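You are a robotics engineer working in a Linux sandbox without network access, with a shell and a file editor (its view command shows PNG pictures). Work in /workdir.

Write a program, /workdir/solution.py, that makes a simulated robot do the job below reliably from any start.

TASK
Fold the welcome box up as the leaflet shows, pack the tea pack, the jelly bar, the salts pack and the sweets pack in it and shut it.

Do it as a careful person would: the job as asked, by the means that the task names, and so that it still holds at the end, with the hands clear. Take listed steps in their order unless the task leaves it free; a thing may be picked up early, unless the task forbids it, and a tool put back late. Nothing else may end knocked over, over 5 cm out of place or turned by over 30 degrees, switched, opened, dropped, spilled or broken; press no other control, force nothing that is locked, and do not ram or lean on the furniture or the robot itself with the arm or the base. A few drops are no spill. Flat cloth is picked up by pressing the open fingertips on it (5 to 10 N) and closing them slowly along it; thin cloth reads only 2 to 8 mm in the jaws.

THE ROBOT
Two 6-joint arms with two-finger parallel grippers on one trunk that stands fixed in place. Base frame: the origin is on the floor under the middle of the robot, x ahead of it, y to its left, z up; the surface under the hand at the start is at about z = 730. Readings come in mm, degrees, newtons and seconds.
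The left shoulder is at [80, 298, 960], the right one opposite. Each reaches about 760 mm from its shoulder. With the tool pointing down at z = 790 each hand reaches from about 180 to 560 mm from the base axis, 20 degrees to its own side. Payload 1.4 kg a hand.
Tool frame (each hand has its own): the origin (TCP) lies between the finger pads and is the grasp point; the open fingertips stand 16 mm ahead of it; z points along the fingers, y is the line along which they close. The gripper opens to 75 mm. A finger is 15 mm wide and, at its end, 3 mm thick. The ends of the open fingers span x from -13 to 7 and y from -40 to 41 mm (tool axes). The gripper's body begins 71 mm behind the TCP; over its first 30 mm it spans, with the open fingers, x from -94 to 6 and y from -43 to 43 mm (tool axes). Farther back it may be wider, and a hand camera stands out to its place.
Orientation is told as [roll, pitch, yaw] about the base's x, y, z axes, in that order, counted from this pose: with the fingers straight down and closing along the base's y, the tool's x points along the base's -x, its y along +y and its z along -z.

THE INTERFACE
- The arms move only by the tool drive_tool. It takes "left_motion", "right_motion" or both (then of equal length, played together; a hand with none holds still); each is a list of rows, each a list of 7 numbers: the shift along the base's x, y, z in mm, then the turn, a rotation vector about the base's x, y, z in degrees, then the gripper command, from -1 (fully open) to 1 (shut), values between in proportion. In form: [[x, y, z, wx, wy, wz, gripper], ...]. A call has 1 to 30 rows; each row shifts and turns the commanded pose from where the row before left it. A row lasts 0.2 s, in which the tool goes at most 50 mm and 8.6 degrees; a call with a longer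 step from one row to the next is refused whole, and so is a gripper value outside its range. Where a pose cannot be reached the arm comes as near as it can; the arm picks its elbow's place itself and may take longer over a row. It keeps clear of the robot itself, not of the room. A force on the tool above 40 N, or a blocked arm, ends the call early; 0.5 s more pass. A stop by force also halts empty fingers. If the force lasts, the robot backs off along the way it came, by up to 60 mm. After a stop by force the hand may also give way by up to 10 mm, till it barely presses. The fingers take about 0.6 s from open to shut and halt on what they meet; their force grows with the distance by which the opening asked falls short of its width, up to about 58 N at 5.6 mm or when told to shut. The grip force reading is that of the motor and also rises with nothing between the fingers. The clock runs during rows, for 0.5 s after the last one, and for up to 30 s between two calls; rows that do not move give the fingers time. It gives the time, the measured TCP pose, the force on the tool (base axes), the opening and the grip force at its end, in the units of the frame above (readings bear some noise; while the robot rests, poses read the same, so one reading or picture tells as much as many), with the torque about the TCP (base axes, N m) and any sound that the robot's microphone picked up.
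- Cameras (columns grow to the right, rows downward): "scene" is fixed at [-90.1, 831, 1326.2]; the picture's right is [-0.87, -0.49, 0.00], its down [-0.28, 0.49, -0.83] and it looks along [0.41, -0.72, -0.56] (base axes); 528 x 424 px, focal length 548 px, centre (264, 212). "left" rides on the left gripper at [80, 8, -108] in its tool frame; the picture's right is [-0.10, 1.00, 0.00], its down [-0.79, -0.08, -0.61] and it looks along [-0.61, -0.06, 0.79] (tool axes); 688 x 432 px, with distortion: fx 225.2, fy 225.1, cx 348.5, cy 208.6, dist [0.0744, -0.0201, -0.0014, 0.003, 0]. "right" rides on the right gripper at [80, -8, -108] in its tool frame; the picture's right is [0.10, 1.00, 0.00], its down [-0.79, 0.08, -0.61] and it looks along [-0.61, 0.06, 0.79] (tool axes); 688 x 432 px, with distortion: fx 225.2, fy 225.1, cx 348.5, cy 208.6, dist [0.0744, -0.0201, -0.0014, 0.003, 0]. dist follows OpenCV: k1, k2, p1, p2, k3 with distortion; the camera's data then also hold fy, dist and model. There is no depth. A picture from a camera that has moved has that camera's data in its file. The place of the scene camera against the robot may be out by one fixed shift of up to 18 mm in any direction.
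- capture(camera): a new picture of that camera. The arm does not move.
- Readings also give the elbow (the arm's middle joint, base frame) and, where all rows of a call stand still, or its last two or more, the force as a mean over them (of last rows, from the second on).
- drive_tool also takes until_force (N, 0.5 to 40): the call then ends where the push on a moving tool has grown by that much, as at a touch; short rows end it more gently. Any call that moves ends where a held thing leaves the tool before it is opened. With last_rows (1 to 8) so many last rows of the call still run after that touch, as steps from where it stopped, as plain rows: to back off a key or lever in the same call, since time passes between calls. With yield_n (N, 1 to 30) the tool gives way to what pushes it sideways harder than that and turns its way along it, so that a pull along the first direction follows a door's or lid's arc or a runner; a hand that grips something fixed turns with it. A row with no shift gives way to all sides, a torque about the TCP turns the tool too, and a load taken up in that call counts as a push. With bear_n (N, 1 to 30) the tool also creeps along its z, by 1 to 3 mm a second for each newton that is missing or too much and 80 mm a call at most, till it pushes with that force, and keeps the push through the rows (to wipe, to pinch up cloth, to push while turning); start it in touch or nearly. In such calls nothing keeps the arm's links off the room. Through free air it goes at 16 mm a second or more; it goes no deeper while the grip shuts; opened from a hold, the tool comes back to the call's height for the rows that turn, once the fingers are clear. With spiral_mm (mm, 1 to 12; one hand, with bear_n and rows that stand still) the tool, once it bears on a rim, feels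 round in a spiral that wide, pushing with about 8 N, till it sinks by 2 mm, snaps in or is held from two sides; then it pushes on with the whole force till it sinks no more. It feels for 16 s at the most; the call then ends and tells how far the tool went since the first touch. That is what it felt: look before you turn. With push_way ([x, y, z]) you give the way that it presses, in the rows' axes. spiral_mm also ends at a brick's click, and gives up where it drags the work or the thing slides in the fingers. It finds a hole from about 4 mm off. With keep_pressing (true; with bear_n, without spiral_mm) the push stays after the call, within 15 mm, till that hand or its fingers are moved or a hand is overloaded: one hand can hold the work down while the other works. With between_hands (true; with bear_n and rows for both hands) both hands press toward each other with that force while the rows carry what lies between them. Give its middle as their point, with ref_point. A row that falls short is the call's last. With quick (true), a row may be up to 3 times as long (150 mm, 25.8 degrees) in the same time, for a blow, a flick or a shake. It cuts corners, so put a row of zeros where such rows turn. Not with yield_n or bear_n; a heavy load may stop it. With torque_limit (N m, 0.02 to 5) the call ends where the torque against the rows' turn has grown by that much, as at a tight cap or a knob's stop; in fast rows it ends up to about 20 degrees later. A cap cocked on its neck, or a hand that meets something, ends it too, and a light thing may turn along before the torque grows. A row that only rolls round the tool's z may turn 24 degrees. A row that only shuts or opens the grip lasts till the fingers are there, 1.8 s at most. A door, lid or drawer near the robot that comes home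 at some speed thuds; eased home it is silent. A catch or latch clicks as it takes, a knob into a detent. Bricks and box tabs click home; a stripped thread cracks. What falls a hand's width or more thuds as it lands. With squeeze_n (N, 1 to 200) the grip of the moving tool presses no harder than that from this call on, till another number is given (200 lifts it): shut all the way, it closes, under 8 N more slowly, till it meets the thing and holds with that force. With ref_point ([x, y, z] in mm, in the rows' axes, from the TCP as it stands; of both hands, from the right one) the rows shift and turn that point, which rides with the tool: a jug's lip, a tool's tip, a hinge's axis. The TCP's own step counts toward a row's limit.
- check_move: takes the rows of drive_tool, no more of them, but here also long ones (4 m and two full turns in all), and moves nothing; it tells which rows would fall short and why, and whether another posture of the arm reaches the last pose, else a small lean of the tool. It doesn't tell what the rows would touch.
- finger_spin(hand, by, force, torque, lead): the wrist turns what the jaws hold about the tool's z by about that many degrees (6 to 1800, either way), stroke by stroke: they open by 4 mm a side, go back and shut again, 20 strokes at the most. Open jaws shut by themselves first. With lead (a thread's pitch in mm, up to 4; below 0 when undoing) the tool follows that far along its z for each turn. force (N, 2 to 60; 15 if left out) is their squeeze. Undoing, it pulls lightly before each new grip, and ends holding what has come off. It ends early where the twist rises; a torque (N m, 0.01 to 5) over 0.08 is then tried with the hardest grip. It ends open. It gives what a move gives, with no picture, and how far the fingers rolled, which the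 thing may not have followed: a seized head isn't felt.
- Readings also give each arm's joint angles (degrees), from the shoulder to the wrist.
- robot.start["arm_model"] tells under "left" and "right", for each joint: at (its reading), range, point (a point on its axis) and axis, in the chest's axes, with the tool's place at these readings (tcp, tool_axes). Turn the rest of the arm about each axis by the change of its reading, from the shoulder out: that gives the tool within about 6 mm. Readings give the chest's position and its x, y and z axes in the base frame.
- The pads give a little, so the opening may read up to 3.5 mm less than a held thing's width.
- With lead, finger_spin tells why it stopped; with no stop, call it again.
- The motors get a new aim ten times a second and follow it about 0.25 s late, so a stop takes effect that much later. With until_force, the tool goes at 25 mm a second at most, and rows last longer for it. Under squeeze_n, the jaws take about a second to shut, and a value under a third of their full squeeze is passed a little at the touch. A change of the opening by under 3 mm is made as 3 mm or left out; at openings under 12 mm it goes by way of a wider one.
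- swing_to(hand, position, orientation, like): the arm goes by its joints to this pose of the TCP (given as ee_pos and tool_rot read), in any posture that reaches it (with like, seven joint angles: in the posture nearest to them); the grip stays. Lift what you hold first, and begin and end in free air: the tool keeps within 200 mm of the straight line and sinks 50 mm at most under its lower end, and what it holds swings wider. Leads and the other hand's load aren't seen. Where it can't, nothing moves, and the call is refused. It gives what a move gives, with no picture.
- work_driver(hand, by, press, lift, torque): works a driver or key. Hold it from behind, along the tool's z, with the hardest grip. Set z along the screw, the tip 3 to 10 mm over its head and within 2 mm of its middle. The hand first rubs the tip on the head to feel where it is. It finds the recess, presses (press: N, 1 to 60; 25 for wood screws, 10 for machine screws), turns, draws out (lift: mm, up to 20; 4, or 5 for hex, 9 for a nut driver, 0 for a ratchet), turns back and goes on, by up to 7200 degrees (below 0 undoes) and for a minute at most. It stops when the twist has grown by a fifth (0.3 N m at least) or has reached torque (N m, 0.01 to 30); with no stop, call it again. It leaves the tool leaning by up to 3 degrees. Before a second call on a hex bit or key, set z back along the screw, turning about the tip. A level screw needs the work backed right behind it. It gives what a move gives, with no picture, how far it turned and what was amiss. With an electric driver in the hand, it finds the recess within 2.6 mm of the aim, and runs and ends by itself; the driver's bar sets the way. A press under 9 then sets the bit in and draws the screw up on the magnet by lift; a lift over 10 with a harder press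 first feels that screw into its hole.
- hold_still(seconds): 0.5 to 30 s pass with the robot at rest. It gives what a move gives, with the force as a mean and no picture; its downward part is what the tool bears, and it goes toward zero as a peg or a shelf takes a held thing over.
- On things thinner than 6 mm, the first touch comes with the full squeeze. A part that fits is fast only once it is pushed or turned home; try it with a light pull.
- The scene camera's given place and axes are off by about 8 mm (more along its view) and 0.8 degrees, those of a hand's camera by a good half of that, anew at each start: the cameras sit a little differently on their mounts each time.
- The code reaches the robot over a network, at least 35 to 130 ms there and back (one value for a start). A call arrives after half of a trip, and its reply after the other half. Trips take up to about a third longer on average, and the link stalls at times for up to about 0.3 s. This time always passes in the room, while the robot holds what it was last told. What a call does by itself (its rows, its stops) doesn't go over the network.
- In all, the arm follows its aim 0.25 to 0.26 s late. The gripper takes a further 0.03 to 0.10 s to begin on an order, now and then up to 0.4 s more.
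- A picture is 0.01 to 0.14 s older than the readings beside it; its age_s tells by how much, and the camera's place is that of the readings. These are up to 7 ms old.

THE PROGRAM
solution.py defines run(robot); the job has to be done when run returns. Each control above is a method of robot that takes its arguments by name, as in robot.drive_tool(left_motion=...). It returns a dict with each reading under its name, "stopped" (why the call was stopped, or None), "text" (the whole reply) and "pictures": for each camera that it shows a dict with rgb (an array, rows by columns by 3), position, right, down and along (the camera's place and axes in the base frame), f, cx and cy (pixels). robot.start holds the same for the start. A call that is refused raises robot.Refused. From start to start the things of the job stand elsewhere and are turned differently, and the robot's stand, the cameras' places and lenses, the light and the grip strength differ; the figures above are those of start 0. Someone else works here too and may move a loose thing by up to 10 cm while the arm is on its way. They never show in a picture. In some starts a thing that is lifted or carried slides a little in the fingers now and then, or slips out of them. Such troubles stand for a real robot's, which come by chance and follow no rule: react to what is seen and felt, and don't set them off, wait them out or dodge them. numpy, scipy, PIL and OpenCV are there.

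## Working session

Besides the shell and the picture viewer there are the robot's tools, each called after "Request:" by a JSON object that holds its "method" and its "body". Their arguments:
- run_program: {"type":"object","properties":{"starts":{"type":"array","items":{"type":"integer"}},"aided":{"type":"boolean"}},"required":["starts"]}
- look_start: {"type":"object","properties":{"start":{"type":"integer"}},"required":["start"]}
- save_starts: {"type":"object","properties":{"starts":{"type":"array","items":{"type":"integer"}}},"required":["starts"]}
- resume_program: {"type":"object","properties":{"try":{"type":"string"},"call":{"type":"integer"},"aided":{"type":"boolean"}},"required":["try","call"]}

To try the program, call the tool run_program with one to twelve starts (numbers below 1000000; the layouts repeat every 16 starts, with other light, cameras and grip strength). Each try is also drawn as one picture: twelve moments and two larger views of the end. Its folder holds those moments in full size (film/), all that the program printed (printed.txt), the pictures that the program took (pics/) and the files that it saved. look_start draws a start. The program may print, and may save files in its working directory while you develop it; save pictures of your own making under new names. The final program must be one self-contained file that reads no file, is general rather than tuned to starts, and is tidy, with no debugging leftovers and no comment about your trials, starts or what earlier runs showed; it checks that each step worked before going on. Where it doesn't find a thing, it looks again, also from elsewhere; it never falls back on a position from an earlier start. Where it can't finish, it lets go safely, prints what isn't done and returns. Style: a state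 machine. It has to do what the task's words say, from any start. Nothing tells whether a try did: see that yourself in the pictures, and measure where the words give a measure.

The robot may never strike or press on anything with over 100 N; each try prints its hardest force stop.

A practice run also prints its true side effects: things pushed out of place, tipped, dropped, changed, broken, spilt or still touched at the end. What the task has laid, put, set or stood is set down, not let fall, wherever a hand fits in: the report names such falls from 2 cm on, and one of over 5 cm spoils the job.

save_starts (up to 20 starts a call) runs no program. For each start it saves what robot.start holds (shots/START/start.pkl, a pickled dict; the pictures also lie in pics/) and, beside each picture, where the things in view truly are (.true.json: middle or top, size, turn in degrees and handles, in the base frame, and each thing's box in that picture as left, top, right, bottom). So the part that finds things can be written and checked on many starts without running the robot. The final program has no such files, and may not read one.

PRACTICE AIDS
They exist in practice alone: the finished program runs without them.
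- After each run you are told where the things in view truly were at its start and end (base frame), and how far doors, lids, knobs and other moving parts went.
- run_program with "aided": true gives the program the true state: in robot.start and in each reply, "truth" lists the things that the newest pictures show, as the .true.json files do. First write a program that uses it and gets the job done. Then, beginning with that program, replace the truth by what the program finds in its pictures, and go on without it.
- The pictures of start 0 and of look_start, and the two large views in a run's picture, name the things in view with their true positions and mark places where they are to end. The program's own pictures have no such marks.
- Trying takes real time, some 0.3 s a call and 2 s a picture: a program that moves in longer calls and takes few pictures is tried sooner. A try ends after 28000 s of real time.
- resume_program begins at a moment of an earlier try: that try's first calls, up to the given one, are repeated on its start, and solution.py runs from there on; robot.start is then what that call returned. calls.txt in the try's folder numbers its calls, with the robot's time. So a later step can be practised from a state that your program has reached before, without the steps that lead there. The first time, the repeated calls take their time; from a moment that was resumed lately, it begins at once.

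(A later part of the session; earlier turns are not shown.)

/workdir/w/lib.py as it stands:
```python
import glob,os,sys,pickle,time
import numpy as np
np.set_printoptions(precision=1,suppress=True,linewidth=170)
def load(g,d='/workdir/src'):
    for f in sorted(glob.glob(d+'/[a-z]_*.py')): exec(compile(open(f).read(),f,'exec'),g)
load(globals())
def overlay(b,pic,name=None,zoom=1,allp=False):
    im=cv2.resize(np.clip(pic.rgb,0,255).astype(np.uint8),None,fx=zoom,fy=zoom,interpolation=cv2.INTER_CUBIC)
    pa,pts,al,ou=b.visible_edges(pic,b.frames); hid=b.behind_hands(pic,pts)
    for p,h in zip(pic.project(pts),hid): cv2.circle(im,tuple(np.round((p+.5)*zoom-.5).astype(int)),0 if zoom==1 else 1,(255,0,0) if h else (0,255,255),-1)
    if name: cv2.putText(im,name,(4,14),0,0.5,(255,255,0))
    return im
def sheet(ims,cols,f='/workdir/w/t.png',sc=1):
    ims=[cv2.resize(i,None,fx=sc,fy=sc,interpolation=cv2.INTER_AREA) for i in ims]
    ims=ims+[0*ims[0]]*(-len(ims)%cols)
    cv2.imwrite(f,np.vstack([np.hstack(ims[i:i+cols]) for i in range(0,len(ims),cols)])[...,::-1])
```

```bash
cd /workdir; cat src/a_geometry.py src/b_carton.py
```

```text
import cv2
import numpy as np
from scipy import ndimage
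from scipy.spatial.transform import Rotation

LEFT, RIGHT = 1, -1
SIDES = (LEFT, RIGHT)
NAME = {LEFT: "left", RIGHT: "right"}
X, Y, Z = np.eye(3)
TOOL_DOWN = np.diag([-1.0, 1.0, -1.0])


class Trouble(Exception):
    """A step can't be finished."""


# ----------------------------------------------------------------------------- geometry

def vec(*values):
    return np.array(values, float)


def sind(angle):
    return np.sin(np.radians(angle))


def cosd(angle):
    return np.cos(np.radians(angle))


def wrap(angle, period=360.0):
    return (angle + period / 2) % period - period / 2


def turn(vector):
    """Rotation matrix of a rotation vector in degrees."""
    return cv2.Rodrigues(np.radians(np.asarray(vector, float)))[0]


def turn_vector(matrix):
    return Rotation.from_matrix(matrix).as_rotvec(degrees=True)


def attitude(yaw=0.0, pitch=0.0, ahead=0.0, out=0.0):
    """Axes of the left tool: pitched toward its camera, turned by yaw, then leaning to +x and +y."""
    return turn((-out, ahead, 0)) @ turn(yaw * Z) @ turn(-pitch * Y) @ TOOL_DOWN


# ----------------------------------------------------------------------------- arm

JOINTS = [0, 1, 3, 4, 5, 6]
OPEN = 75.0
TIP, SEEN_TIP = vec(6.5, 0, 14.5), vec(7, 0, 12.5)
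STIFFNESS = np.radians(vec(80, 80, 80, 10, 10, 10)) * 1000


class Arm:
    """Kinematics of one arm, its latest readings and what it was last told."""

    def __init__(self, side, start):
        self.side, self.name = side, NAME[side]
        model, chest = start["arm_model"][self.name], np.array(start["chest position"])
        self.zero = np.array(model["at"])[JOINTS]
        self.limits = np.array(model["range"])[JOINTS]
        self.points = np.array(model["point"])[JOINTS] + chest
        axes = np.array(model["axis"])[JOINTS]
        self.axes = axes / np.linalg.norm(axes, axis=1)[:, None]
        self.home = np.array(model["tcp"]) + chest
        self.home_axes = Rotation.from_matrix(np.array(model["tool_axes"]).T).as_matrix()
        self.read(start)
        self.told, self.told_width = self.pose, self.width

    def read(self, reply):
        self.joints = np.array(reply[self.name + "_joint angles"])[JOINTS]
        angles = Rotation.from_euler("xyz", reply[self.name + "_tool_rot"], degrees=True)
        self.pose = np.array(reply[self.name + "_ee_pos"]), angles.as_matrix() @ TOOL_DOWN
        self.force = np.array(reply[self.name + "_contact_force"])
        self.width = reply[self.name + "_gripper_width"]

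    def chain(self, joints):
        """TCP, tool axes, and the axis and a point of each joint."""
        frame, shift, axes, points = np.eye(3), np.zeros(3), [], []
        for axis, point, angle in zip(self.axes, self.points, joints - self.zero):
            axes.append(frame @ axis)
            points.append(frame @ point + shift)
            frame = frame @ turn(axis * angle)
            shift = points[-1] - frame @ point
        return frame @ self.home + shift, frame @ self.home_axes, np.array(axes), np.array(points)

    def solve(self, tcp, frame, joints):
        """Joint angles for a pose, from a nearby guess, and how far they miss it."""
        weight = vec(1, 1, 1, 3, 3, 3)
        for _ in range(40):
            at, at_frame, axes, points = self.chain(joints)
            miss = np.r_[tcp - at, turn_vector(frame @ at_frame.T)] * weight
            if np.abs(miss).max() < 0.1:
                break
            jac = np.vstack([np.radians(np.cross(axes, at - points)).T, axes.T]) * weight[:, None]
            step = np.linalg.solve(jac.T @ jac + 0.05 * np.eye(6), jac.T @ miss)
            joints = np.clip(joints + step * min(1, 20 / np.abs(step).max()), *self.limits.T)
        return joints, np.linalg.norm(miss)

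    def sag_levers(self, joints):
        """Level distance (in units of 100 mm) of the hand's weight from each joint's axis."""
        tcp, frame, axes, points = self.chain(joints)
        return np.sum(np.cross(tcp + frame @ vec(-35, 0, -110) - points, -Z) * axes, axis=1) / 100


# ----------------------------------------------------------------------------- the carton

CARD = 1.6
BASE_X, BASE_Y, WALL = 56.0, 93.0, 57.0


def both_halves(half):
    return half + [(x, -y) for x, y in reversed(half)]


def die_line():
    """name: (parent, point on its crease, direction away from the crease, outline), all as lying flat.

    The carton's frame lies in the middle of its base, x toward the lid and y to the left.
    """
    panels = {
        "base": (None, None, None, both_halves([(-56, 93), (56, 93)])),
        "front": ("base", (-56, 0), -X, both_halves([(-112.7, 11), (-112.7, 90.5), (-56, 90.5)])),
        "back": ("base", (56, 0), X, both_halves([(56, 90.5), (113, 90.5)])),
        "lid": ("back", (113, 0), X, both_halves([(113, 85), (222.6, 85)])),
        "tuck": ("lid", (222.6, 0), X, both_halves([(222.6, 80.3), (255, 80.3), (265, 77.6), (272.6, 70), (275.3, 60)])),
    }
    ear = [(58, 90.5), (61, 140.5), (95.7, 140.5), (109.7, 116), (111.7, 90.5)]
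    for side in SIDES:
        for name, parent, crease, outline in (
            ("front ear", "front", 90.5, [(-x, y) for x, y in ear]),
            ("back ear", "back", 90.5, ear),
            ("wing", "lid", 85, [(116, 85), (117, 92), (121, 100), (128, 109), (140, 119.5), (161, 132.8),
                                 (202.3, 132.8), (219, 85)]),
            ("outer", "base", 93, [(-56, 93), (-56, 150), (56, 150), (56, 93)]),
            ("top", ("outer", side), 150, [(-53, 150), (-53, 155), (53, 155), (53, 150)]),
            ("inner", ("top", side), 155, [(-53, 155), (-50, 209), (-18, 209), (18, 209), (50, 209), (53, 155)]),
        ):
            panels[name, side] = (parent, (0, side * crease), side * Y, [(x, side * y) for x, y in outline])
    return panels


PANELS = die_line()
CREASES = [name for name in PANELS if name != "base"]


def lineage(name):
    return [] if name == "base" else lineage(PANELS[name][0]) + [name]


def fold(place, angles):
    """Frame (axes, origin) of each panel, for a carton at place = (x, y, z, yaw)."""
    frames = {"base": (turn(place[3] * Z), place[:3])}
    for name, angle in zip(CREASES, angles):
        parent, point, away, _ = PANELS[name]
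        axes, origin = frames[parent]
        point, bend = vec(*point, 0), turn(np.cross(away, Z) * angle)
        frames[name] = axes @ bend, origin + axes @ (point - bend @ point)
    return frames


def crease_line(frames, name):
    _, point, away, _ = PANELS[name]
    axes, origin = frames[name]
    return axes @ np.cross(away, Z), origin + axes @ vec(*point, 0)


def edge_samples(step=4.0):
    """Points along all edges: their panel, place, outward direction, and whether the edge is a cut one."""
    rows = []
    for index, (name, (_, _, _, outline)) in enumerate(PANELS.items()):
        corners = np.array(outline, float)
        for a, b in zip(corners, np.roll(corners, -1, axis=0)):
            length = np.linalg.norm(b - a)
            along = (b - a) / length
            normal = vec(along[1], -along[0])
            normal *= np.sign(normal @ (a - corners.mean(axis=0)))
            for distance in np.arange(2.5, length - 2.4, step):
                point = a + along * distance
                if name == "front" and point[0] < -100 and abs(point[1]) < 13:
                    continue
                if name[0] == "inner" and abs(point[1]) > 208 and 16 < abs(point[0]) < 41:
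                    continue
                rows.append((index, *point, *normal, 0))
    for x in (-37, -33, -29, -25, -21, 21, 25, 29, 33, 37):
        for side in SIDES:
            rows += [(0, x, side * 85, 0, side, 1), (0, x, side * 89.5, 0, -side, 1)]
    rows = np.array(rows)
    flat = np.zeros(len(rows))
    return rows[:, 0].astype(int), np.c_[rows[:, 1:3], flat], np.c_[rows[:, 3:5], flat], rows[:, 5] > 0


EDGE_PANEL, EDGE_POINT, EDGE_NORMAL, EDGE_SLOT = edge_samples()
MOVED_BY = np.array([[crease in lineage(name) for crease in CREASES] for name in PANELS])


def first_hit(frames, eye, points, skip=None):
    """How far along the rays from eye to points the nearest panel lies (1 = at the point, inf = none)."""
    nearest = np.full(len(points), np.inf)
    for index, (name, (_, _, _, outline)) in enumerate(PANELS.items()):
        axes, origin = frames[name]
        start, rays = (eye - origin) @ axes, (points - eye) @ axes
        share = -start[2] / np.where(np.abs(rays[:, 2]) < 1e-9, 1e-9, rays[:, 2])
        spots = start[:2] + rays[:, :2] * share[:, None]
        corners = np.array(outline, float)
        sides = np.roll(corners, -1, axis=0) - corners
        offsets = spots[:, None] - corners
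        sense = sides[:, 0] * offsets[..., 1] - sides[:, 1] * offsets[..., 0]
        inside = ((sense >= 0).all(axis=1) | (sense <= 0).all(axis=1)) & (share > 0)
        if skip is not None:
            inside &= skip != index
        nearest = np.where(inside, np.minimum(nearest, share), nearest)
    return nearest
```

```bash
cd /workdir; cat src/c_vision.py src/d_motion.py
```

```text
# ----------------------------------------------------------------------------- pictures

GREY, BROWN = vec(1.04, 1, 0.915), vec(1.13, 1, 0.75)


class Picture:
    """A picture with its lens and the place where its camera is believed to be."""

    def __init__(self, data, balance=None):
        self.raw = data["rgb"].astype(np.float32)
        self.rgb = self.raw * (first_balance(self.raw) if balance is None else balance).astype(np.float32)
        self.height, self.breadth = self.rgb.shape[:2]
        self.focus = vec(data["f"], data.get("fy", data["f"]))
        self.centre = vec(data["cx"], data["cy"])
        self.lens = np.array(data.get("dist", [0.0] * 5), float)
        axes = Rotation.from_matrix(np.array([data["right"], data["down"], data["along"]]).T).as_matrix()
        self.given = np.array(data["position"], float), axes
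        self.eye, self.axes = self.given
        self.card = cardness(self.rgb)

    def project(self, points):
        local = (points - self.eye) @ self.axes
        depth = np.maximum(local[..., 2], 1e-3)
        x, y = local[..., 0] / depth, local[..., 1] / depth
        k1, k2, p1, p2, k3 = self.lens
        r2 = np.minimum(x * x + y * y, 4.0)
        gain = 1 + r2 * (k1 + r2 * (k2 + r2 * k3))
        bent = x * gain + 2 * p1 * x * y + p2 * (r2 + 2 * x * x), y * gain + p1 * (r2 + 2 * y * y) + 2 * p2 * x * y
        return np.stack(bent, axis=-1) * self.focus + self.centre

    def rays(self, pixels):
        matrix = np.array([[self.focus[0], 0, self.centre[0]], [0, self.focus[1], self.centre[1]], [0, 0, 1]])
        flat = cv2.undistortPoints(np.asarray(pixels, np.float64).reshape(-1, 1, 2), matrix, self.lens)[:, 0]
        return np.c_[flat, np.ones(len(flat))] @ self.axes.T

    def shows(self, points, margin=4):
        pixels = self.project(points)
        inside = (pixels > margin) & (pixels < vec(self.breadth, self.height) - margin)
        return inside.all(axis=-1) & (((points - self.eye) @ self.axes)[..., 2] > 20)

    def slopes(self, points):
        """Pixels per mm of a shift of each point along x, y and z."""
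        return np.stack([self.project(points + 0.5 * d) - self.project(points - 0.5 * d) for d in (X, Y, Z)], axis=-1)


def sample(image, pixels):
    return ndimage.map_coordinates(image, [pixels[..., 1], pixels[..., 0]], order=1, mode="nearest")


def ramp(value, low, high):
    return np.clip((value - low) / (high - low), 0, 1)


def first_balance(rgb):
    """Channel gains that take out the colour cast, judged by the dim, nearly grey pixels."""
    top, bottom = rgb.max(axis=-1), rgb.min(axis=-1)
    grey = rgb[(top > 40) & (top < 110) & (bottom > 0.68 * top)]
    gains = GREY / grey.mean(axis=0) if len(grey) > 500 else np.ones(3)
    return gains / gains[1]


def cardness(rgb):
    """From 0 to 1: how much each pixel looks like brown card, in light or shade."""
    red, green, blue = np.moveaxis(cv2.GaussianBlur(rgb, (0, 0), 0.8), -1, 0)
    warm = (red - blue) / (red + 25)
    hue = (green - blue) / np.maximum(red - blue, 1)
    return ramp(warm, 0.14, 0.22) * ramp(warm, 0.66, 0.56) * ramp(hue, 0.3, 0.42) * ramp(hue, 1.0, 0.88)


# ----------------------------------------------------------------------------- what is believed

OFFSET, SAG, PLAY, MOUNT = slice(0, 6), slice(6, 12), slice(12, 18), slice(18, 24)
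ARM_PART = {LEFT: slice(0, 24), RIGHT: slice(24, 48)}
PLACE, ANGLES = slice(48, 52), slice(52, 52 + len(CREASES))
PLAY_SPREAD = 0.4


class Belief:
    """Kalman filter over the errors of both arms and their cameras, the carton's place and its folds."""

    def __init__(self, arms, table):
        self.arms = arms
        arm = [2.5] * 5 + [4.0] + [0.01, 0.2, 0.3, 0.6, 0.6, 0.3] + [PLAY_SPREAD] * 6 + [4.0] * 3 + [0.5] * 3
        self.cov = np.diag(np.r_[arm, arm, 30, 30, 2, 10, [0.1] * len(CREASES)] ** 2)
        self.state = np.zeros(len(self.cov))
        self.state[PLACE][2] = table + CARD / 2
        self.seen_at = {side: arms[side].joints for side in SIDES}

    # -- the carton

    @property
    def place(self):
        return self.state[PLACE]

    @property
    def frames(self):
        return fold(self.place, self.state[ANGLES])

    def angle(self, name):
        return self.state[ANGLES][CREASES.index(name)]

    def spread(self, name):
        index = ANGLES.start + CREASES.index(name)
        return np.sqrt(self.cov[index, index])

    def reset(self, index, value, spread):
        self.state[index] = value
        self.cov[index, :] = self.cov[:, index] = 0
        self.cov[index, index] = spread ** 2

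    def expect(self, name, angle, spread):
        self.reset(ANGLES.start + CREASES.index(name), angle, spread)

    def expect_place(self, x, y, yaw, shift, twist):
        for index, value, spread in ((0, x, shift), (1, y, shift), (3, yaw, twist)):
            self.reset(PLACE.start + index, value, spread)

    def loosen(self, shift, twist):
        for index, spread in ((0, shift), (1, shift), (3, twist)):
            self.cov[PLACE.start + index, PLACE.start + index] += spread ** 2

    # -- the arms

    def joint_error(self, side, joints):
        part = self.state[ARM_PART[side]]
        kept = np.exp(-np.abs(joints - self.seen_at[side]) / 8)
        return part[OFFSET] + part[SAG] * self.arms[side].sag_levers(joints) + part[PLAY] * kept

    def true_pose(self, side):
        arm = self.arms[side]
        return arm.chain(arm.joints + self.joint_error(side, arm.joints))[:2]

    def forget_play(self, side):
        """The play of a joint is a new one after it has moved."""
        joints = self.arms[side].joints
        kept = np.ones(len(self.state))
        kept[ARM_PART[side]][PLAY] = np.exp(-np.abs(joints - self.seen_at[side]) / 8) * 0.9
        self.state *= kept
        self.cov = self.cov * np.outer(kept, kept) + np.diag((1 - kept ** 2) * PLAY_SPREAD ** 2)
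        self.seen_at[side] = joints

    def aim(self, side, picture):
        """Put the picture's camera where it truly is."""
        arm, mount = self.arms[side], self.state[ARM_PART[side]][MOUNT]
        (tcp, frame), (true_tcp, true_frame) = arm.chain(arm.joints)[:2], self.true_pose(side)
        picture.eye = true_tcp + true_frame @ (frame.T @ (picture.given[0] - tcp) + mount[:3])
        picture.axes = true_frame @ turn(mount[3:]) @ frame.T @ picture.given[1]

    def camera_jacobian(self, side, picture, points, pulls, riding=False):
        """Change of pulls . point with the state, as the camera sees it; riding points move with the tool."""
        arm, jac = self.arms[side], np.zeros((len(points), len(self.state)))
        _, frame, axes, pivots = arm.chain(arm.joints + self.joint_error(side, arm.joints))
        part = jac[:, ARM_PART[side]]
        if not riding:
            swing = -np.radians(np.einsum("nji,ni->nj", np.cross(axes, points[:, None] - pivots), pulls))
            part[:, OFFSET] = part[:, PLAY] = swing
            part[:, SAG] = swing * arm.sag_levers(arm.joints)
        part[:, MOUNT] = -np.c_[pulls @ frame, np.radians(np.cross(points - picture.eye, pulls) @ frame)]
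        return jac

    def carton_jacobian(self, frames, panels, points, pulls):
        jac = np.zeros((len(points), len(self.state)))
        jac[:, PLACE] = np.c_[pulls, np.radians(np.cross(points - self.place[:3], pulls)[:, 2])]
        for index, name in enumerate(CREASES):
            axis, pivot = crease_line(frames, name)
            jac[:, ANGLES.start + index] = np.radians(np.cross(points - pivot, pulls) @ axis) * MOVED_BY[panels, index]
        return jac

    def correct(self, prior, jac, misses, weights):
        """One Gauss-Newton step; returns the covariance that goes with it."""
        cov = np.linalg.inv(np.linalg.inv(self.cov) + (jac.T * weights) @ jac)
        self.state = prior + cov @ (jac.T * weights) @ (misses + jac @ (self.state - prior))
        return (cov + cov.T) / 2

    # -- measuring

    def visible_edges(self, picture, frames):
        """The edge samples that show against something other than card."""
        axes = np.array([frame[0] for frame in frames.values()])[EDGE_PANEL]
        origins = np.array([frame[1] for frame in frames.values()])[EDGE_PANEL]
        points = np.einsum("nij,nj->ni", axes, EDGE_POINT) + origins
        normals = np.einsum("nij,nj->ni", axes, EDGE_NORMAL)
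        along = np.cross(axes[:, :, 2], normals)
        outward = np.cross(along, points - picture.eye)
        outward *= (np.sign(np.sum(outward * normals, axis=1)) / np.linalg.norm(outward, axis=1))[:, None]
        points = points + axes[:, :, 2] * (np.sign(np.sum(outward * axes[:, :, 2], axis=1)) * CARD / 2)[:, None]
        beside = np.minimum(*(first_hit(frames, picture.eye, points + d * outward, EDGE_PANEL) for d in (0.3, 2.5)))
        free = np.where(EDGE_SLOT, beside > 0.98, np.isinf(beside)) & picture.shows(points)
        return EDGE_PANEL[free], points[free], along[free], outward[free]

    def find_edges(self, picture, points, along, outward, reach):
        """Search across each edge for where the card ends."""
        pixels, slopes = picture.project(points), picture.slopes(points)
        tangent = np.einsum("nij,nj->ni", slopes, along)
        across = np.c_[-tangent[:, 1], tangent[:, 0]] / np.linalg.norm(tangent, axis=1)[:, None]
        pulls = np.einsum("ni,nij->nj", across, slopes)
        sense = np.sign(np.sum(pulls * outward, axis=1))[:, None]
        across, pulls = across * sense, pulls * sense
        reach = reach(pulls)[:, None]
        steps = np.arange(-np.ceil(reach.max()) - 3, np.ceil(reach.max()) + 3.01, 0.5)
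        spots = pixels[:, None] + across[:, None] * steps[:, None]
        red, card, steps = sample(picture.rgb[..., 0], spots), sample(picture.card, spots), steps[6:-6]
        drop = np.abs(red[:, 4:-8] - red[:, 8:-4]) * (card[:, :-12] > 0.5) * (card[:, 12:] < 0.5)
        drop *= np.abs(steps) <= reach
        best = np.argmax(drop * np.exp(-(steps / reach) ** 2), axis=1)
        peak = drop[np.arange(len(best)), best]
        near = np.maximum(drop - 0.6 * peak[:, None], 0) * (np.abs(steps - steps[best][:, None]) < 2.1)
        return (near @ steps) / (near.sum(axis=1) + 1e-9), peak > 10, pulls, reach[:, 0]

    def fit(self, side, picture):
        """Fit the carton's outline to the picture; returns how many edge points agree, and of how many."""
        self.forget_play(side)
        prior, cov, agree = self.state.copy(), self.cov, np.zeros(0, bool)
        for share in (2.5, 1.6, 0.9, 0.5, 0.25, 0.1, 0.0):
            self.aim(side, picture)
            frames = self.frames
            panels, points, along, outward = self.visible_edges(picture, frames)
            clear = ~self.behind_hands(picture, points)
            panels, points, along, outward = panels[clear], points[clear], along[clear], outward[clear]
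            if len(points) < 10:
                break

            def jacobian(pulls):
                return (self.camera_jacobian(side, picture, points, pulls)
                        + self.carton_jacobian(frames, panels, points, pulls))

            def reach(pulls):
                jac = jacobian(pulls)
                return np.clip(share * np.sqrt(np.sum(jac @ self.cov * jac, axis=1)), 2.5, 40)

            misses, found, pulls, reaches = self.find_edges(picture, points, along, outward, reach)
            jac, start = jacobian(pulls), self.state.copy()
            for _ in range(4):
                left = misses - jac @ (self.state - start)
                weights = found / (1 + (left / (reaches / 4)) ** 2) / 1.5 ** 2
                cov = self.correct(prior, jac, left, weights)
            agree = found & (np.abs(left) < 1.5)
        self.cov = cov
        self.aim(side, picture)
        return int(agree.sum()), len(agree)

    def behind_hands(self, picture, points):
        """Which points the fingers or the hands' bodies may hide."""
        hidden = np.zeros(len(points), bool)
        rays = points - picture.eye
        lengths = np.linalg.norm(rays, axis=1)
        for side in SIDES:
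            tcp, frame = self.true_pose(side)
            half = self.arms[side].width / 2
            balls = [(-3 - 0.45 * d, s * (half + 2 + 0.16 * d), 15 - d, 5 + 0.33 * d)
                     for s in SIDES for d in (0, 5, 11, 18, 27, 38, 52, 68)]
            balls += [(-35, y, -85, 48) for y in (-25, 25)] + [(-44, 0, z, 45) for z in (-130, -170, -210)]
            balls = np.array(balls + [(80, 0, -108, 35)] * int(np.linalg.norm(tcp - picture.eye) > 170))
            centres = tcp + balls[:, :3] @ frame.T - picture.eye
            depth = np.clip(rays @ centres.T / lengths[:, None], 0, lengths[:, None])
            gap = np.sum(centres ** 2, axis=1) - 2 * depth * (rays @ centres.T) / lengths[:, None] + depth ** 2
            hidden |= (gap < balls[:, 3] ** 2).any(axis=1)
        return hidden

    def fit_fingertips(self, side, picture):
        """Where the fingertips show against card, they tell how the camera sits on the hand."""
        tcp, frame = self.true_pose(side)
        for finger in SIDES:
            point = tcp + frame @ (SEEN_TIP + finger * (self.arms[side].width / 2 + 1.0) * Y)
            self.aim(side, picture)
            pixel, found = picture.project(point), find_fingertip(picture, picture.project(point))
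            if found is not None:
                jac = self.camera_jacobian(side, picture, np.array([point] * 2), picture.slopes(point), riding=True)
                if (found - pixel) @ np.linalg.solve(jac @ self.cov @ jac.T + np.eye(2), found - pixel) < 12:
                    self.cov = self.correct(self.state.copy(), jac, found - pixel, np.ones(2))


def find_fingertip(picture, pixel, size=24, zoom=4):
    """The top of the dark point that reaches into a window of card from below."""
    left, top = np.round(pixel).astype(int) - size
    window = np.s_[top:top + 2 * size, left:left + 2 * size]
    red = cv2.resize(picture.rgb[window][..., 0], None, fx=zoom, fy=zoom, interpolation=cv2.INTER_CUBIC)
    labels, _ = ndimage.label(red < (np.percentile(red, 3) + np.median(red)) / 2)
    bottom = labels[-1][labels[-1] > 0]
    if not len(bottom):
        return None
    rows, columns = np.nonzero(labels == np.bincount(bottom).argmax())
    found = (vec(columns[rows < rows.min() + 1.5 * zoom].mean(), rows.min()) + 0.5) / zoom - 0.5 + (left, top)
    around = found + 6 * np.array([(-1.2, 0.6), (-1, 0), (-0.7, -0.7), (0, -1), (0.7, -0.7), (1, 0), (1.2, 0.6)])
    return found if rows.min() > 2 * zoom and sample(picture.card, around).min() > 0.5 else None


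# ----------------------------------------------------------------------------- moving

MIRROR = np.diag([1.0, -1.0, 1.0])
ROW_TIME, CALL_ROWS = 0.2, 30


class Goal:
    """Where a point of the tool (its anchor) truly is to be, and the force that it is to press with there."""

    def __init__(self, point, frame, width, anchor=TIP, push=(0, 0, 0)):
        self.point, self.frame, self.width = np.array(point, float), frame, width
        self.anchor, self.push = np.array(anchor, float), np.array(push, float)

    @property
    def tcp(self):
        return self.point - self.frame @ self.anchor

    def shifted(self, by=(0, 0, 0), width=None, push=(0, 0, 0)):
        return Goal(self.point + by, self.frame, self.width if width is None else width, self.anchor, push)


class Hands:
    """Moves the arms to goals and keeps the belief up to date."""

    def __init__(self, robot):
        self.robot = robot
        self.arms = {side: Arm(side, robot.start) for side in SIDES}
        self.belief = Belief(self.arms, table=730.0)
        self.balance = {}
        self.goal = {side: self.here(side) for side in SIDES}

    def here(self, side, anchor=TIP):
        tcp, frame = self.belief.true_pose(side)
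        return Goal(tcp + frame @ anchor, frame, self.arms[side].told_width, anchor)

    def at(self, side, point, frame, width, finger=0, push=(0, 0, 0), anchor=TIP):
        """A goal in the carton's frame (z from the table), given for the left hand and mirrored for the right."""
        place, flip = self.belief.place, np.eye(3) if side == LEFT else MIRROR
        axes = turn(place[3] * Z) @ flip
        return Goal(place[:3] + axes @ point - CARD / 2 * Z, axes @ frame @ flip, width,
                    flip @ (anchor + finger * width / 2 * Y), axes @ push)

    def local(self, side, point):
        """The inverse of at, for a point."""
        place = self.belief.place
        return (point - place[:3] + CARD / 2 * Z) @ turn(place[3] * Z) * vec(1, side, 1)

    def plan(self, side, goals):
        """The poses that the arm has to be told for these goals, and the worst miss among them."""
        arm, poses, worst = self.arms[side], [], 0.0
        joints = arm.joints
        for goal in goals:
            true, miss = arm.solve(goal.tcp, goal.frame, joints)
            joints = true - self.belief.joint_error(side, true - self.belief.joint_error(side, true))
            _, _, axes, pivots = arm.chain(true)
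            told = joints + np.cross(axes, goal.point - pivots) @ goal.push / STIFFNESS
            worst = max(worst, miss + 3 * np.abs(told - np.clip(told, *arm.limits.T)).max())
            poses.append((*arm.chain(told)[:2], goal.width))
        return poses, worst

    def reaches(self, side, *goals):
        return self.plan(side, goals)[1] < 1

    def move(self, paths, speed=180.0, spin=42.0, rest=0, **options):
        """Play paths = {side: goal or goals}; paths of equal length keep in step."""
        paths = {side: path if isinstance(path, list) else [path] for side, path in paths.items()}
        legs = {}
        for side, path in paths.items():
            poses, arm = self.plan(side, path)[0], self.arms[side]
            legs[side] = [(b[0] - a[0], turn_vector(b[1] @ a[1].T), a[2], b[2])
                          for a, b in zip([(*arm.told, arm.told_width)] + poses, poses)]
        counts = {side: [int(np.ceil(max(np.linalg.norm(leg[0]) / speed, np.linalg.norm(leg[1]) / spin,
                                         abs(leg[3] - leg[2]) / 125, 0.01) / ROW_TIME)) for leg in legs[side]]
                  for side in paths}
        if len({len(path) for path in paths.values()}) == 1:
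            counts = dict.fromkeys(paths, np.max(list(counts.values()), axis=0))
        rows = {side: [[*(shift / count), *(rotation / count), 1 - 2 * np.clip(width / OPEN, 0, 1)]
                       for (shift, rotation, _, width), count in zip(legs[side], counts[side]) for _ in range(count)]
                for side in paths}
        length = max(map(len, rows.values())) + rest
        for side in paths:
            rows[side] += [[0.0] * 6 + rows[side][-1][6:]] * (length - len(rows[side]))
            self.goal[side] = paths[side][-1]
        for first in range(0, length, CALL_ROWS):
            if not self.drive({side: rows[side][first:first + CALL_ROWS] for side in paths}, options):
                return False
        return True

    def drive(self, rows, options):
        """One call of drive_tool; False if it was stopped or fell short."""
        motions = {NAME[side] + "_motion": np.array(rows[side], float).tolist() for side in rows}
        reply = self.note(self.robot.drive_tool(**motions, **options))
        for side, arm in self.arms.items():
            for row in rows.get(side, []):
                arm.told = arm.told[0] + row[:3], turn(row[3:6]) @ arm.told[1]
                arm.told_width = (1 - row[6]) * OPEN / 2
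        lost = [side for side in SIDES if reply["stopped"] or NAME[side] + " hand out of reach" in reply["text"]]
        for side in lost:
            self.regain(side)
        return not lost

    def note(self, reply):
        for arm in self.arms.values():
            arm.read(reply)
        self.reply = reply
        return reply

    def regain(self, side):
        """After a stop the commanded pose is unknown: come free, and give the arm its pose anew."""
        arm = self.arms[side]
        row = [*(-12 * arm.pose[1][:, 2]), 0, 0, 0, 1 - 2 * arm.told_width / OPEN]
        self.note(self.robot.drive_tool(**{arm.name + "_motion": np.array([row] * 2).tolist()}))
        arm.told = arm.pose
        try:
            self.note(self.robot.swing_to(hand=arm.name, position=self.reply[arm.name + "_ee_pos"],
                                          orientation=self.reply[arm.name + "_tool_rot"],
                                          like=self.reply[arm.name + "_joint angles"]))
        except self.robot.Refused:
            pass
        self.goal[side] = self.here(side)

    def miss(self, side):
        """Where the anchor of the latest goal truly is, from that goal."""
        return self.here(side, self.goal[side].anchor).point - self.goal[side].point

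    def settle(self, side, tolerance=1.5):
        """Make up for what friction in the joints has left of the way."""
        goal, extra = self.goal[side], np.zeros(3)
        for _ in range(2):
            miss = self.miss(side)
            if np.linalg.norm(miss) < tolerance:
                break
            extra -= miss
            self.move({side: goal.shifted(extra)})
            self.goal[side] = goal

    def picture(self, side):
        data = self.robot.capture(camera=NAME[side])["pictures"][NAME[side]]
        picture = Picture(data, self.balance.get(side))
        self.belief.aim(side, picture)
        return picture

    def look(self, side):
        """Take a picture and learn from it where the hand and the carton are."""
        picture = self.picture(side)
        picture.agree, picture.total = self.belief.fit(side, picture)
        if self.arms[side].width > 40 and picture.agree > 40:
            self.belief.fit_fingertips(side, picture)
        if side not in self.balance and picture.agree > 100:
            floor = np.array([(x, y, 0) for x in range(-45, 46, 10) for y in range(-75, 76, 10)])
            floor = floor @ turn(self.belief.place[3] * Z).T + self.belief.place[:3]
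            pixels = picture.project(floor[picture.shows(floor) & ~self.belief.behind_hands(picture, floor)])
            if len(pixels) > 30:
                gains = BROWN / np.median([sample(picture.raw[..., k], pixels) for k in range(3)], axis=1)
                self.balance[side] = gains / gains[1]
        return picture
```

```bash
cd /workdir; cat w/aid.py w/steps.py; cat w/sh.py
```

```text
"""dev wrapper: logging, truth, checkpoints"""
import sys; sys.path.insert(0,'/workdir/w')
from lib import *
import builtins,re,traceback
def short(n):
    w=n.replace('welcome box ','').split(); return ''.join(x[0] for x in w).upper() if len(w)>1 or w[0]!='lid' else 'LID'
class Spy:
    def __init__(s,robot):
        s.r=robot; s.start=robot.start; s.Refused=robot.Refused; s.n=0; s.T={}; s.now=[]; s.t=0; s.note(robot.start)
    def note(s,r):
        s.t=r.get('time_s',s.t)
        if r.get('truth'):
            s.now=r['truth']
            for t in r['truth']: s.T[t['name']]=t
    def __getattr__(s,k):
        f=getattr(s.r,k)
        def g(**kw):
            r=f(**kw); s.n+=1; s.note(r); s.last=r; return r
        return g
    def ang(s):
        b=s.T.get('welcome box')
        if not b: return ''
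        return f"B{fm(np.array(b['centre'])-(0,0,731))}{b['yaw']+90:.0f}"+(f"/{b['tilt']}" if b['tilt'] else '')+' '+' '.join(f"{short(t['name'])}={t['now']:.0f}" for t in s.now if 'now' in t and abs(t['now'])>0.5)
def cname(n):
    return {'front':'FW','back':'BW','lid':'LID','tuck':'TF'}[n] if isinstance(n,str) else 'LR'[n[1]<0]+{'front ear':'FE','back ear':'BE','wing':'LW','outer':'OW','top':'WT','inner':'IW'}[n[0]]
_drive,_look,_picture=Hands.drive,Hands.look,Hands.picture
VERB=[1]
def fm(v): return '('+' '.join(f'{round(x)}' for x in v)+')'
_regain=Hands.regain
def regain(s,side):
    r=s.reply
    if 'regained' not in r: print(' !! ',r['stopped'] or '',' '.join(l[l.find('row'):][:110] for l in r['text'].split('\n') if 'out of reach' in l),'off',[round(np.linalg.norm(a.told[0]-a.pose[0])) for a in s.arms.values()])
    _regain(s,side); s.reply['regained']=1
Hands.regain=regain
def drive(s,rows,opt):
    ok=_drive(s,rows,opt); r=s.reply
    snd=[l for l in r['text'].split('\n') if 'sound' in l or 'heard' in l]
    if VERB[0] or not ok or snd:
        print(s.robot.n,' | '.join(f"{NAME[h][0]}{fm(s.local(h,s.here(h,s.goal[h].anchor).point))} e{fm(s.miss(h))} F{fm(s.arms[h].force)}"+(f" w{s.arms[h].width:.1f}" if 0.5<s.arms[h].width<74 else '') for h in rows),s.robot.ang(),*snd)
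    return ok
def picture(s,side):
    p=_picture(s,side); n=s.robot.n
    pickle.dump(dict(side=side,state=dump(s),truth=s.robot.now,data={k:v for k,v in s.robot.last['pictures'][NAME[side]].items()}),open(f'p{n:03d}.pkl','wb'))
    return p
def look(s,side):
    p0=s.here(side).point; p=_look(s,side); b=s.belief
    cv2.imwrite(f'o{s.robot.n:03d}.jpg',overlay(b,p,f'{s.robot.n} {NAME[side]}')[...,::-1])
    if VERB[0]: print(s.robot.n,' look',NAME[side][0],f'{p.agree}/{p.total}','d',fm(s.here(side).point-p0),'P',fm(b.place),' '.join(f'{cname(n)}~{b.angle(n):.0f}' for n in CREASES if abs(b.angle(n))>1.5),'|',s.robot.ang())
    return p
Hands.drive,Hands.look,Hands.picture=drive,look,picture
def dump(s):
    return pickle.dumps({k:v for k,v in s.__dict__.items() if k!='robot'})
def undump(cls,robot,blob):
    s=cls.__new__(cls); s.__dict__.update(pickle.loads(blob)); s.robot=robot; return s
def mark(s,name):
    pickle.dump(dict(state=dump(s),n=s.robot.n,t=s.robot.t,T=s.robot.T),open(f'mark_{name}.pkl','wb')); print('MARK',name,'call',s.robot.n,'t',s.robot.t)
def resume(cls,robot,run,name):
    m=pickle.load(open(glob.glob(f'/workdir/runs/{run}*/mark_{name}.pkl')[0],'rb')); robot.n=m['n']; robot.T={**m['T'],**robot.T}
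    print('resumed',run,name,m['t'],robot.t); return undump(cls,robot,m['state'])
def truth_angles(s,spread=1):
    k={cname(n):n for n in CREASES}
    for t in s.robot.now:
        if 'now' in t: s.belief.expect(k[short(t['name'])],t['now'],spread)
def truth_place(s,shift=6,twist=2):
    b=s.robot.T['welcome box']; s.belief.expect_place(*b['centre'][:2],b['yaw']+90,shift,twist)
def main(f):
    def run(robot):
        o=open('out.txt','w',buffering=1); p=builtins.print
        builtins.print=lambda *a,**k: p(*a,**{**k,'file':o})
        try: f(Spy(robot),int(re.findall(r'start(\d+)',os.getcwd())[-1]))
        except Exception: print(traceback.format_exc())
        builtins.print=p
    return run
def calib(H):
    v=VERB[0]; VERB[0]=0; truth_place(H,10,3)
    for P,R in(((0,130,150),attitude(0,0)),((0,100,70),attitude(-90,0,0,15)),((0,95,50),attitude(0,25,0,20))):
        H.move({s:H.at(s,P,R,75) for s in SIDES})
        for s in SIDES: H.look(s)
    VERB[0]=v
def T(H,*names):
    d={short(t['name']):t['now'] for t in H.robot.now if 'now' in t}; return [d.get(n) for n in names]

def hold(H,o,p,R,F=22,f=(0,0)):
    H.move({o:[H.at(o,(*p,15),R,0),H.at(o,(*p,0),R,0)]}); H.move({o:H.at(o,(*p,1.6),R,0,push=(*f,-F))},speed=100)
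    print('  off',round(np.linalg.norm(H.arms[o].told[0]-H.arms[o].pose[0])))
def unhold(H,o,z=40):
    g=H.goal[o]; H.move({o:[g.shifted(),g.shifted((0,0,z))]},speed=100)
def tlook(H,s): truth_angles(H); H.look(s)
def both(f): return {s:f(s) for s in SIDES}
from aid import *
REST=attitude(0,15,0,10)
def pos(H,s): return H.local(s,H.here(s,H.goal[s].anchor).point)
def holder(H,o,p,R,F=20,f=(0,0),look=True):
    H.move({o:H.at(o,(*p,80),R,0)})
    if look: tlook(H,o)
    H.move({o:[H.at(o,(*p,15),R,0),H.at(o,(*p,0),R,0),H.at(o,(*p,1.6),R,0,push=(*f,-F))]},speed=110)
def pry(H,s,name,p,front,C,L,zs,lam2=14,w=60):
    p=vec(*p,0); d=X if front else -Y; fg=-1 if front else 1
    def att(y,pt,lam): return attitude(-90-y,pt,-lam,0) if front else attitude(y,pt,0,lam)
    R=att(-8,-3,5); A=lambda q,f=(0,0,0): H.at(s,q,R,w,fg,push=f)
    H.move({s:A(p-d*10+25*Z)}); tlook(H,s); o=f'pry {name} C{C}'
    H.move({s:[A(p-d*10+Z),A(p-d*10+Z,-2*Z),A(p-2*d+Z,-2*Z),A(p-2*d+Z,(C+.5)*d-2*Z)]},speed=60); z0=pos(H,s)[2]; o+=f' e{fm(pos(H,s)-p)}'
    gs=[]
    for y,pt,lam in((-8,12,5),(-8,25,5),(3,25,lam2)): R=att(y,pt,lam); gs.append(A(p,(C+.5)*d-1.5*Z))
    H.move({s:gs},speed=80); o+=f' roll{T(H,name)}'
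    for z in zs:
        H.move({s:[A(p+z*Z+d*z*z/2/L,C*d)]},speed=60)
        o+=f' | {(pos(H,s)-p)@d:.0f} z{pos(H,s)[2]-z0:.1f} a{T(H,*([name] if name[1:]!="IW" else [name[0]+x for x in("OW","WT","IW")]))}'
    H.move({s:[A(p+z*Z+d*z*z/2/L),A(p-d*14+z*Z)]},speed=150); print(o,'->',H.robot.ang())
def press(H,s,direction,tol=1.0,n=4):
    """carry on until the anchor has got to its goal along direction"""
    goal=H.goal[s]; d=H.at(s,Z,np.eye(3),0,push=direction).push; extra=0
    for _ in range(n):
        m=-H.miss(s)@d
        if m<tol: break
        extra+=m; H.move({s:goal.shifted(extra*d,push=goal.push)},speed=60); H.goal[s]=goal
    return extra
def shift_pack(H,s,name,to):
    t=H.robot.T[name]; y=wrap(t['yaw']+s*30,180)-s*30; R=attitude(y); c=vec(*t['centre'][:2],t['centre'][2]-8.5); A=vec(0,0,16); to=vec(*to,730)
    H.move({s:[Goal(c+90*Z,R,70,A),Goal(c+30*Z,R,70,A)]}); H.settle(s)
    H.move({s:[Goal(c+3*Z,R,70,A),Goal(c+3*Z,R,t['size'][1]-4,A)]},rest=2); print(name,H.arms[s].width)
    w=t['size'][1]-4
    H.move({s:[Goal(c+25*Z,R,w,A),Goal(to+25*Z,R,w,A),Goal(to+3*Z,R,w,A),Goal(to+3*Z,R,60,A),Goal(to+90*Z,R,60,A)]})
def drag(H,x,y,yaw,F=4,spot=(-10,110)):
    R=attitude(0,5,0,8); b=H.belief
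    H.move({s:[H.at(s,(*spot,80),R,0),H.at(s,(*spot,0),R,0),H.at(s,(*spot,1),R,0,push=-F*Z)] for s in SIDES})
    p0=b.place.copy(); d=vec(x,y,p0[2],yaw)-p0; paths={s:[] for s in SIDES}
    for k in (.33,.66,1):
        b.place[:]=p0+k*d
        for s in SIDES: paths[s].append(H.at(s,(*spot,1),R,0,push=-F*Z))
    H.move(paths,speed=80,rest=1)
    e=np.mean([H.miss(s) for s in SIDES],axis=0); b.place[:2]+=e[:2]; b.loosen(6,3)
    H.move({s:[H.at(s,(*spot,1),R,0),H.at(s,(*spot,110),R,60)] for s in SIDES})
    for s in SIDES: tlook(H,s)
def back_lift(H,s):
    R=attitude(0,15,0,55); A=lambda q,f=(0,0,0): H.at(s,q,R,60,1,push=f)
    H.move({s:[A((175,148,25)),A((175,148,0)),A((175,148,0),-Z)]})
    H.move({s:A((175,115,0),-Z-Y)},speed=60)
    H.move({s:A((175,88,4),-2*Y)},speed=60)
    H.move({s:A((175,68,12),-2*Y+Z)},speed=60)
    H.move({s:[A((56+119*cosd(a),68,119*sind(a)),1.2*Z-Y) for a in(20,40)]},speed=80)
    H.move({s:[A((165,75,45)),A((175,160,45))]})
def back_sweep(H,s,a0,a1,r=119):
    def A(a,y=68,f=0): 
        t=vec(-sind(a),0,cosd(a)); return H.at(s,vec(56+r*cosd(a),y,r*sind(a)),attitude(0,np.interp(a,[10,70],[15,0]),0,55),0,push=f*t)
    H.move({s:[A(a0,160),A(a0)]})
    H.move({s:[A(a,f=.6) for a in np.linspace(a0,a1,int((a1-a0)/15)+2)[1:]]},speed=120)
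    e=press(H,s,vec(-sind(a1),0,cosd(a1))); pk=T(H,'BW','LID')
    H.move({s:[A(a1-35),A(a1-35,170)]}); print('back sweep',a1,'extra',round(e),'peak',pk,'rest',T(H,'BW','LID'))
BACK=vec(-8.5,0,14.5)
def edge_h(H,name):
    if name[1:]=='IW':
        a=T(H,*[name[0]+x for x in("OW","WT","IW")])
        return np.nan if None in a else 57*sind(a[0])+5*sind(a[0]+a[1])+54*sind(sum(a))
    a=T(H,name)[0]
    return np.nan if a is None else {'FW':57,'RLW':48,'LLW':48}.get(name,50)*sind(a)
def trial(H,s,name,p,front,stages,w=60):
    """stages: list of lists of keyframes (anchor,along,inward,z,yaw,pitch,lam,C,D)"""
    p=vec(*p,0); d=X if front else -Y; t=-Y if front else X; fg=-1 if front else 1
    def G(an,al,inw,z,y,pt,lam,C=0,D=0):
        R=attitude(-90+y*-1,pt,-lam,0) if front else attitude(y,pt,0,lam)
        return H.at(s,p+t*(al+(15 if an is BACK else 0))+d*inw+z*Z,R,w,fg,push=C*d-D*Z,anchor=an)
    k=stages[0][0]; H.move({s:[G(k[0],0,-10,12,*k[4:7])]})
    out=[]
    for i,st in enumerate(stages):
        gs=[G(*k) for k in st]
        if i==0: gs=[G(k[0],0,-10,0,*k[4:7]),G(k[0],0,-10,0,*k[4:7],0,2),G(k[0],0,-2,0,*k[4:7],0,2)]+gs
        H.move({s:gs},speed=60); out.append(edge_h(H,name))
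    k=st[-1]; H.move({s:[G(*k[:7]),G(k[0],0,-12,6,*k[4:7])]},speed=150)
    return out
def catch(H,s,name,p,front,C,w=60):
    """V2: ends with the flap's edge on the finger's face, tip on the table; returns the goal maker"""
    p=vec(*p,0); d=X if front else -Y; t=-Y if front else X; fg=-1 if front else 1
    def G(an,inw,z,y,pt,lam,C=0,D=0,w=w):
        R=attitude(-90-y,pt,-lam,0) if front else attitude(y,pt,0,lam)
        return H.at(s,p+t*(15 if an is BACK else 0)+d*inw+z*Z,R,w,fg,push=C*d-D*Z,anchor=an)
    H.move({s:G(BACK,-10,30,-10,-6,5)}); tlook(H,s)
    H.move({s:[G(BACK,-10,0,-10,-6,5),G(BACK,-10,0,-10,-6,5,0,2),G(BACK,-2,0,-10,-6,5,0,2),G(BACK,0,0,-10,-6,5,C,2),G(BACK,0,3,-10,-6,5,C),G(BACK,0,8,-10,10,5,C),G(BACK,0,10,-10,25,5,C)]},speed=60); h=edge_h(H,name)
    H.move({s:[G(BACK,0,10,4,25,5,C),G(TIP,0,0,4,25,8,C,1.5)]},speed=60); print('catch',name,f'{h:.1f} {edge_h(H,name):.1f}')
    return G
def back_lift(H,s):
    G=catch(H,s,'RBE',(72,140.5),0,5)
    H.move({s:[G(TIP,3,0,0,15,30,3,1.5),G(TIP,15,0,0,5,52,2,1.5),G(TIP,28,0,0,-3,52,1.5,1.5)]},speed=70)
    H.move({s:[G(TIP,30,3,0,-3,52,1,1,w) for w in(45,30,15,0)]},speed=25,rest=2)
    def A(a,w=0,back=0):
        Q=turn(-a*Y); R=Q@attitude(0,-3,0,52); return H.at(s,vec(56,0,.8)+Q@vec(16,107,9)-back*R[:,2],R,w,0 if w else 1)
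    H.move({s:[A(a) for a in(0,13,26,40)]},speed=60)
    H.move({s:[A(40,20),A(30,20,50)]})
def front_lift(H,s):
    G=catch(H,s,'FW',(-112.7,76),1,5.5)
    H.move({s:[G(TIP,2,0,0,25,20,4,1)]},speed=70)
    H.move({s:[G(TIP,57-48*cosd(a),48*sind(a),0,25,20,3*sind(a+25),-1.5*cosd(a)) for a in(10,25,40,52)]},speed=60)
    H.move({s:[G(TIP,10,30,0,25,15),G(TIP,0,70,0,25,5)]})
def front_sweep(H,s,a0,a1,r=44,y=66):
    def A(a,f=0,up=0):
        t=vec(sind(a),0,cosd(a)); return H.at(s,vec(-56-r*cosd(a),y,r*sind(a)+up),attitude(-90,30,-np.interp(a,[20,100],[25,5])),0,push=f*t)
    H.move({s:[A(a0,0,60).shifted((-15,0,0)),A(a0).shifted((-15,0,0)),A(a0)]})
    H.move({s:[A(a,2) for a in np.linspace(a0,a1,int((a1-a0)/15)+2)[1:]]},speed=80)
    e=press(H,s,vec(sind(a1),0,cosd(a1))); pk=T(H,'FW')
    H.move({s:[A(60),A(60,0,50)]}); print('front sweep',a1,'extra',round(e),'peak',pk,'rest',T(H,'FW'))
def drag(H,x,y,yaw,F=4,spot=(-10,110),R=attitude(0,5,0,8)):
    b=H.belief
    H.move({s:[H.at(s,(*spot,80),R,0),H.at(s,(*spot,0),R,0),H.at(s,(*spot,1),R,0,push=-F*Z)] for s in SIDES})
    p0=b.place.copy(); d=vec(x,y,p0[2],yaw)-p0; paths={s:[] for s in SIDES}; st={s:H.goal[s].point for s in SIDES}
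    for k in (.33,.66,1):
        b.place[:]=p0+k*d
        for s in SIDES:
            g=H.at(s,(*spot,1),R,0,push=-F*Z); u=g.point-st[s]; g.push=g.push+.45*F*u/max(np.linalg.norm(u),5); paths[s].append(g)
    H.move(paths,speed=80,rest=1)
    e=np.mean([H.miss(s) for s in SIDES],axis=0); b.place[:2]+=e[:2]; b.loosen(6,3)
    H.move({s:[H.at(s,(*spot,1),R,0),H.at(s,(*spot,110),R,60)] for s in SIDES})
    for s in SIDES: tlook(H,s)
def back_lift(H,s,lam=59):
    G=catch(H,s,'RBE',(72,140.5),0,5)
    H.move({s:[G(TIP,3,0,0,15,30,3,1.5),G(TIP,15,0,0,5,lam,2,1.5),G(TIP,26,0,0,0,lam,1,1.5)]},speed=70)
    H.move({s:[G(TIP,28,5,0,0,lam,.5,1,w) for w in(45,30,15,0)]},speed=25,rest=2)
    def A(a,w=0,back=0):
        Q=turn(-a*Y); R=Q@attitude(0,-a/4,0,lam); return H.at(s,vec(56,0,.8)+Q@vec(16,108,8)-back*R[:,2],R,w,0 if w else 1)
    H.move({s:[A(a) for a in(0,15,30,44)]},speed=60); pk=T(H,'BW','RBE')
    H.move({s:[A(44,20),A(34,20,50)]}); print('back lift',pk,T(H,'BW','RBE'))
def back_sweep(H,s,a0,a1,r=119,wait=0):
    def A(a,y=72,f=0): 
        t=vec(-sind(a),0,cosd(a)); return H.at(s,vec(56+r*cosd(a),y,r*sind(a)),turn(-max(0,a-15)*.6*Y)@attitude(0,5,0,62),60,1,push=f*t)
    H.move({s:[A(a0,150)]}); H.move({s:[A(a0,100),A(a0+6,72)]},speed=70)
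    H.move({s:[A(a,f=.8) for a in np.linspace(a0+6,a1,int((a1-a0)/15)+2)[1:]]},speed=120)
    e=press(H,s,vec(-sind(a1),0,cosd(a1)))
    if wait: H.robot.hold_still(seconds=wait)
    pk=T(H,'BW','LID')
    H.move({s:[A(a1-32),A(a1-32,160)]}); print('back sweep',a1,'extra',round(e),'peak',pk,'rest',H.robot.ang())
def wait(H,t): H.note(H.robot.hold_still(seconds=t))
def back_sweep(H,s,a0,a1,r=105):
    def A(a,y=74,f=0): 
        t=vec(-sind(a),0,cosd(a)); return H.at(s,vec(56+r*cosd(a),y,r*sind(a)),turn(-max(0,a-15)*.5*Y)@attitude(0,5,0,62),60,1,push=f*t)
    H.move({s:[A(a0,150)]}); H.move({s:[A(a0,105),A(a0+8)]},speed=70)
    H.move({s:[A(a,f=1) for a in np.linspace(a0+8,a1,5)[1:]]},speed=90); wait(H,2)
    pk=H.robot.ang()
    H.move({s:[A(a1*.7),A(a1*.42),A(a1*.42,160)]}); print('back sweep',a1,'peak',pk,'rest',H.robot.ang())
def back_over(H,s,a0,a1,r=46):
    def A(a,y=70,f=0):
        t=vec(-sind(a),0,cosd(a)); return H.at(s,vec(56+r*cosd(a),y,r*sind(a))-3*t,attitude(0,np.interp(a,[40,110],[-22,0]),0,np.interp(a,[90,140],[55,40])),0,push=f*t)
    H.move({s:[A(a0,150)]}); H.move({s:A(a0)},speed=90)
    for aa in np.array_split(np.linspace(a0,a1,10)[1:],3):
        H.move({s:[A(a,f=np.interp(a,[a0+10,100,150],[0,3,5.5])) for a in aa]},speed=40)
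    wait(H,2); e=press(H,s,vec(-sind(a1),0,cosd(a1))); wait(H,2); pk=H.robot.ang()
    H.move({s:[A(a) for a in np.linspace(a1,a1*.45,4)]+[A(a1*.45,160)]}); print('back over',a1,'extra',round(e),'peak',pk,'rest',H.robot.ang())
#!/usr/bin/env python3
# sh.py run-glob cols scale n1 n2 ... : sheet of overlays (o###.jpg) 
import sys,glob,cv2,numpy as np
fs=[]
for run in sorted(glob.glob('/workdir/runs/'+sys.argv[1]+'*')):
    al=sorted(glob.glob(run+'/o*.jpg'))
    for a in sys.argv[4:]:
        if ':' in a: i,j=a.split(':'); fs+=al[int(i) if i else None:int(j) if j else None]
        else: fs+=glob.glob(run+f'/o{int(a):03d}.jpg')
c=int(sys.argv[2]); sc=float(sys.argv[3]); ims=[cv2.resize(cv2.imread(f),None,fx=sc,fy=sc,interpolation=cv2.INTER_AREA) for f in fs]
ims+=[0*ims[0]]*(-len(ims)%c); cv2.imwrite('/workdir/w/t.png',np.vstack([np.hstack(ims[i:i+c]) for i in range(0,len(ims),c)]))
```

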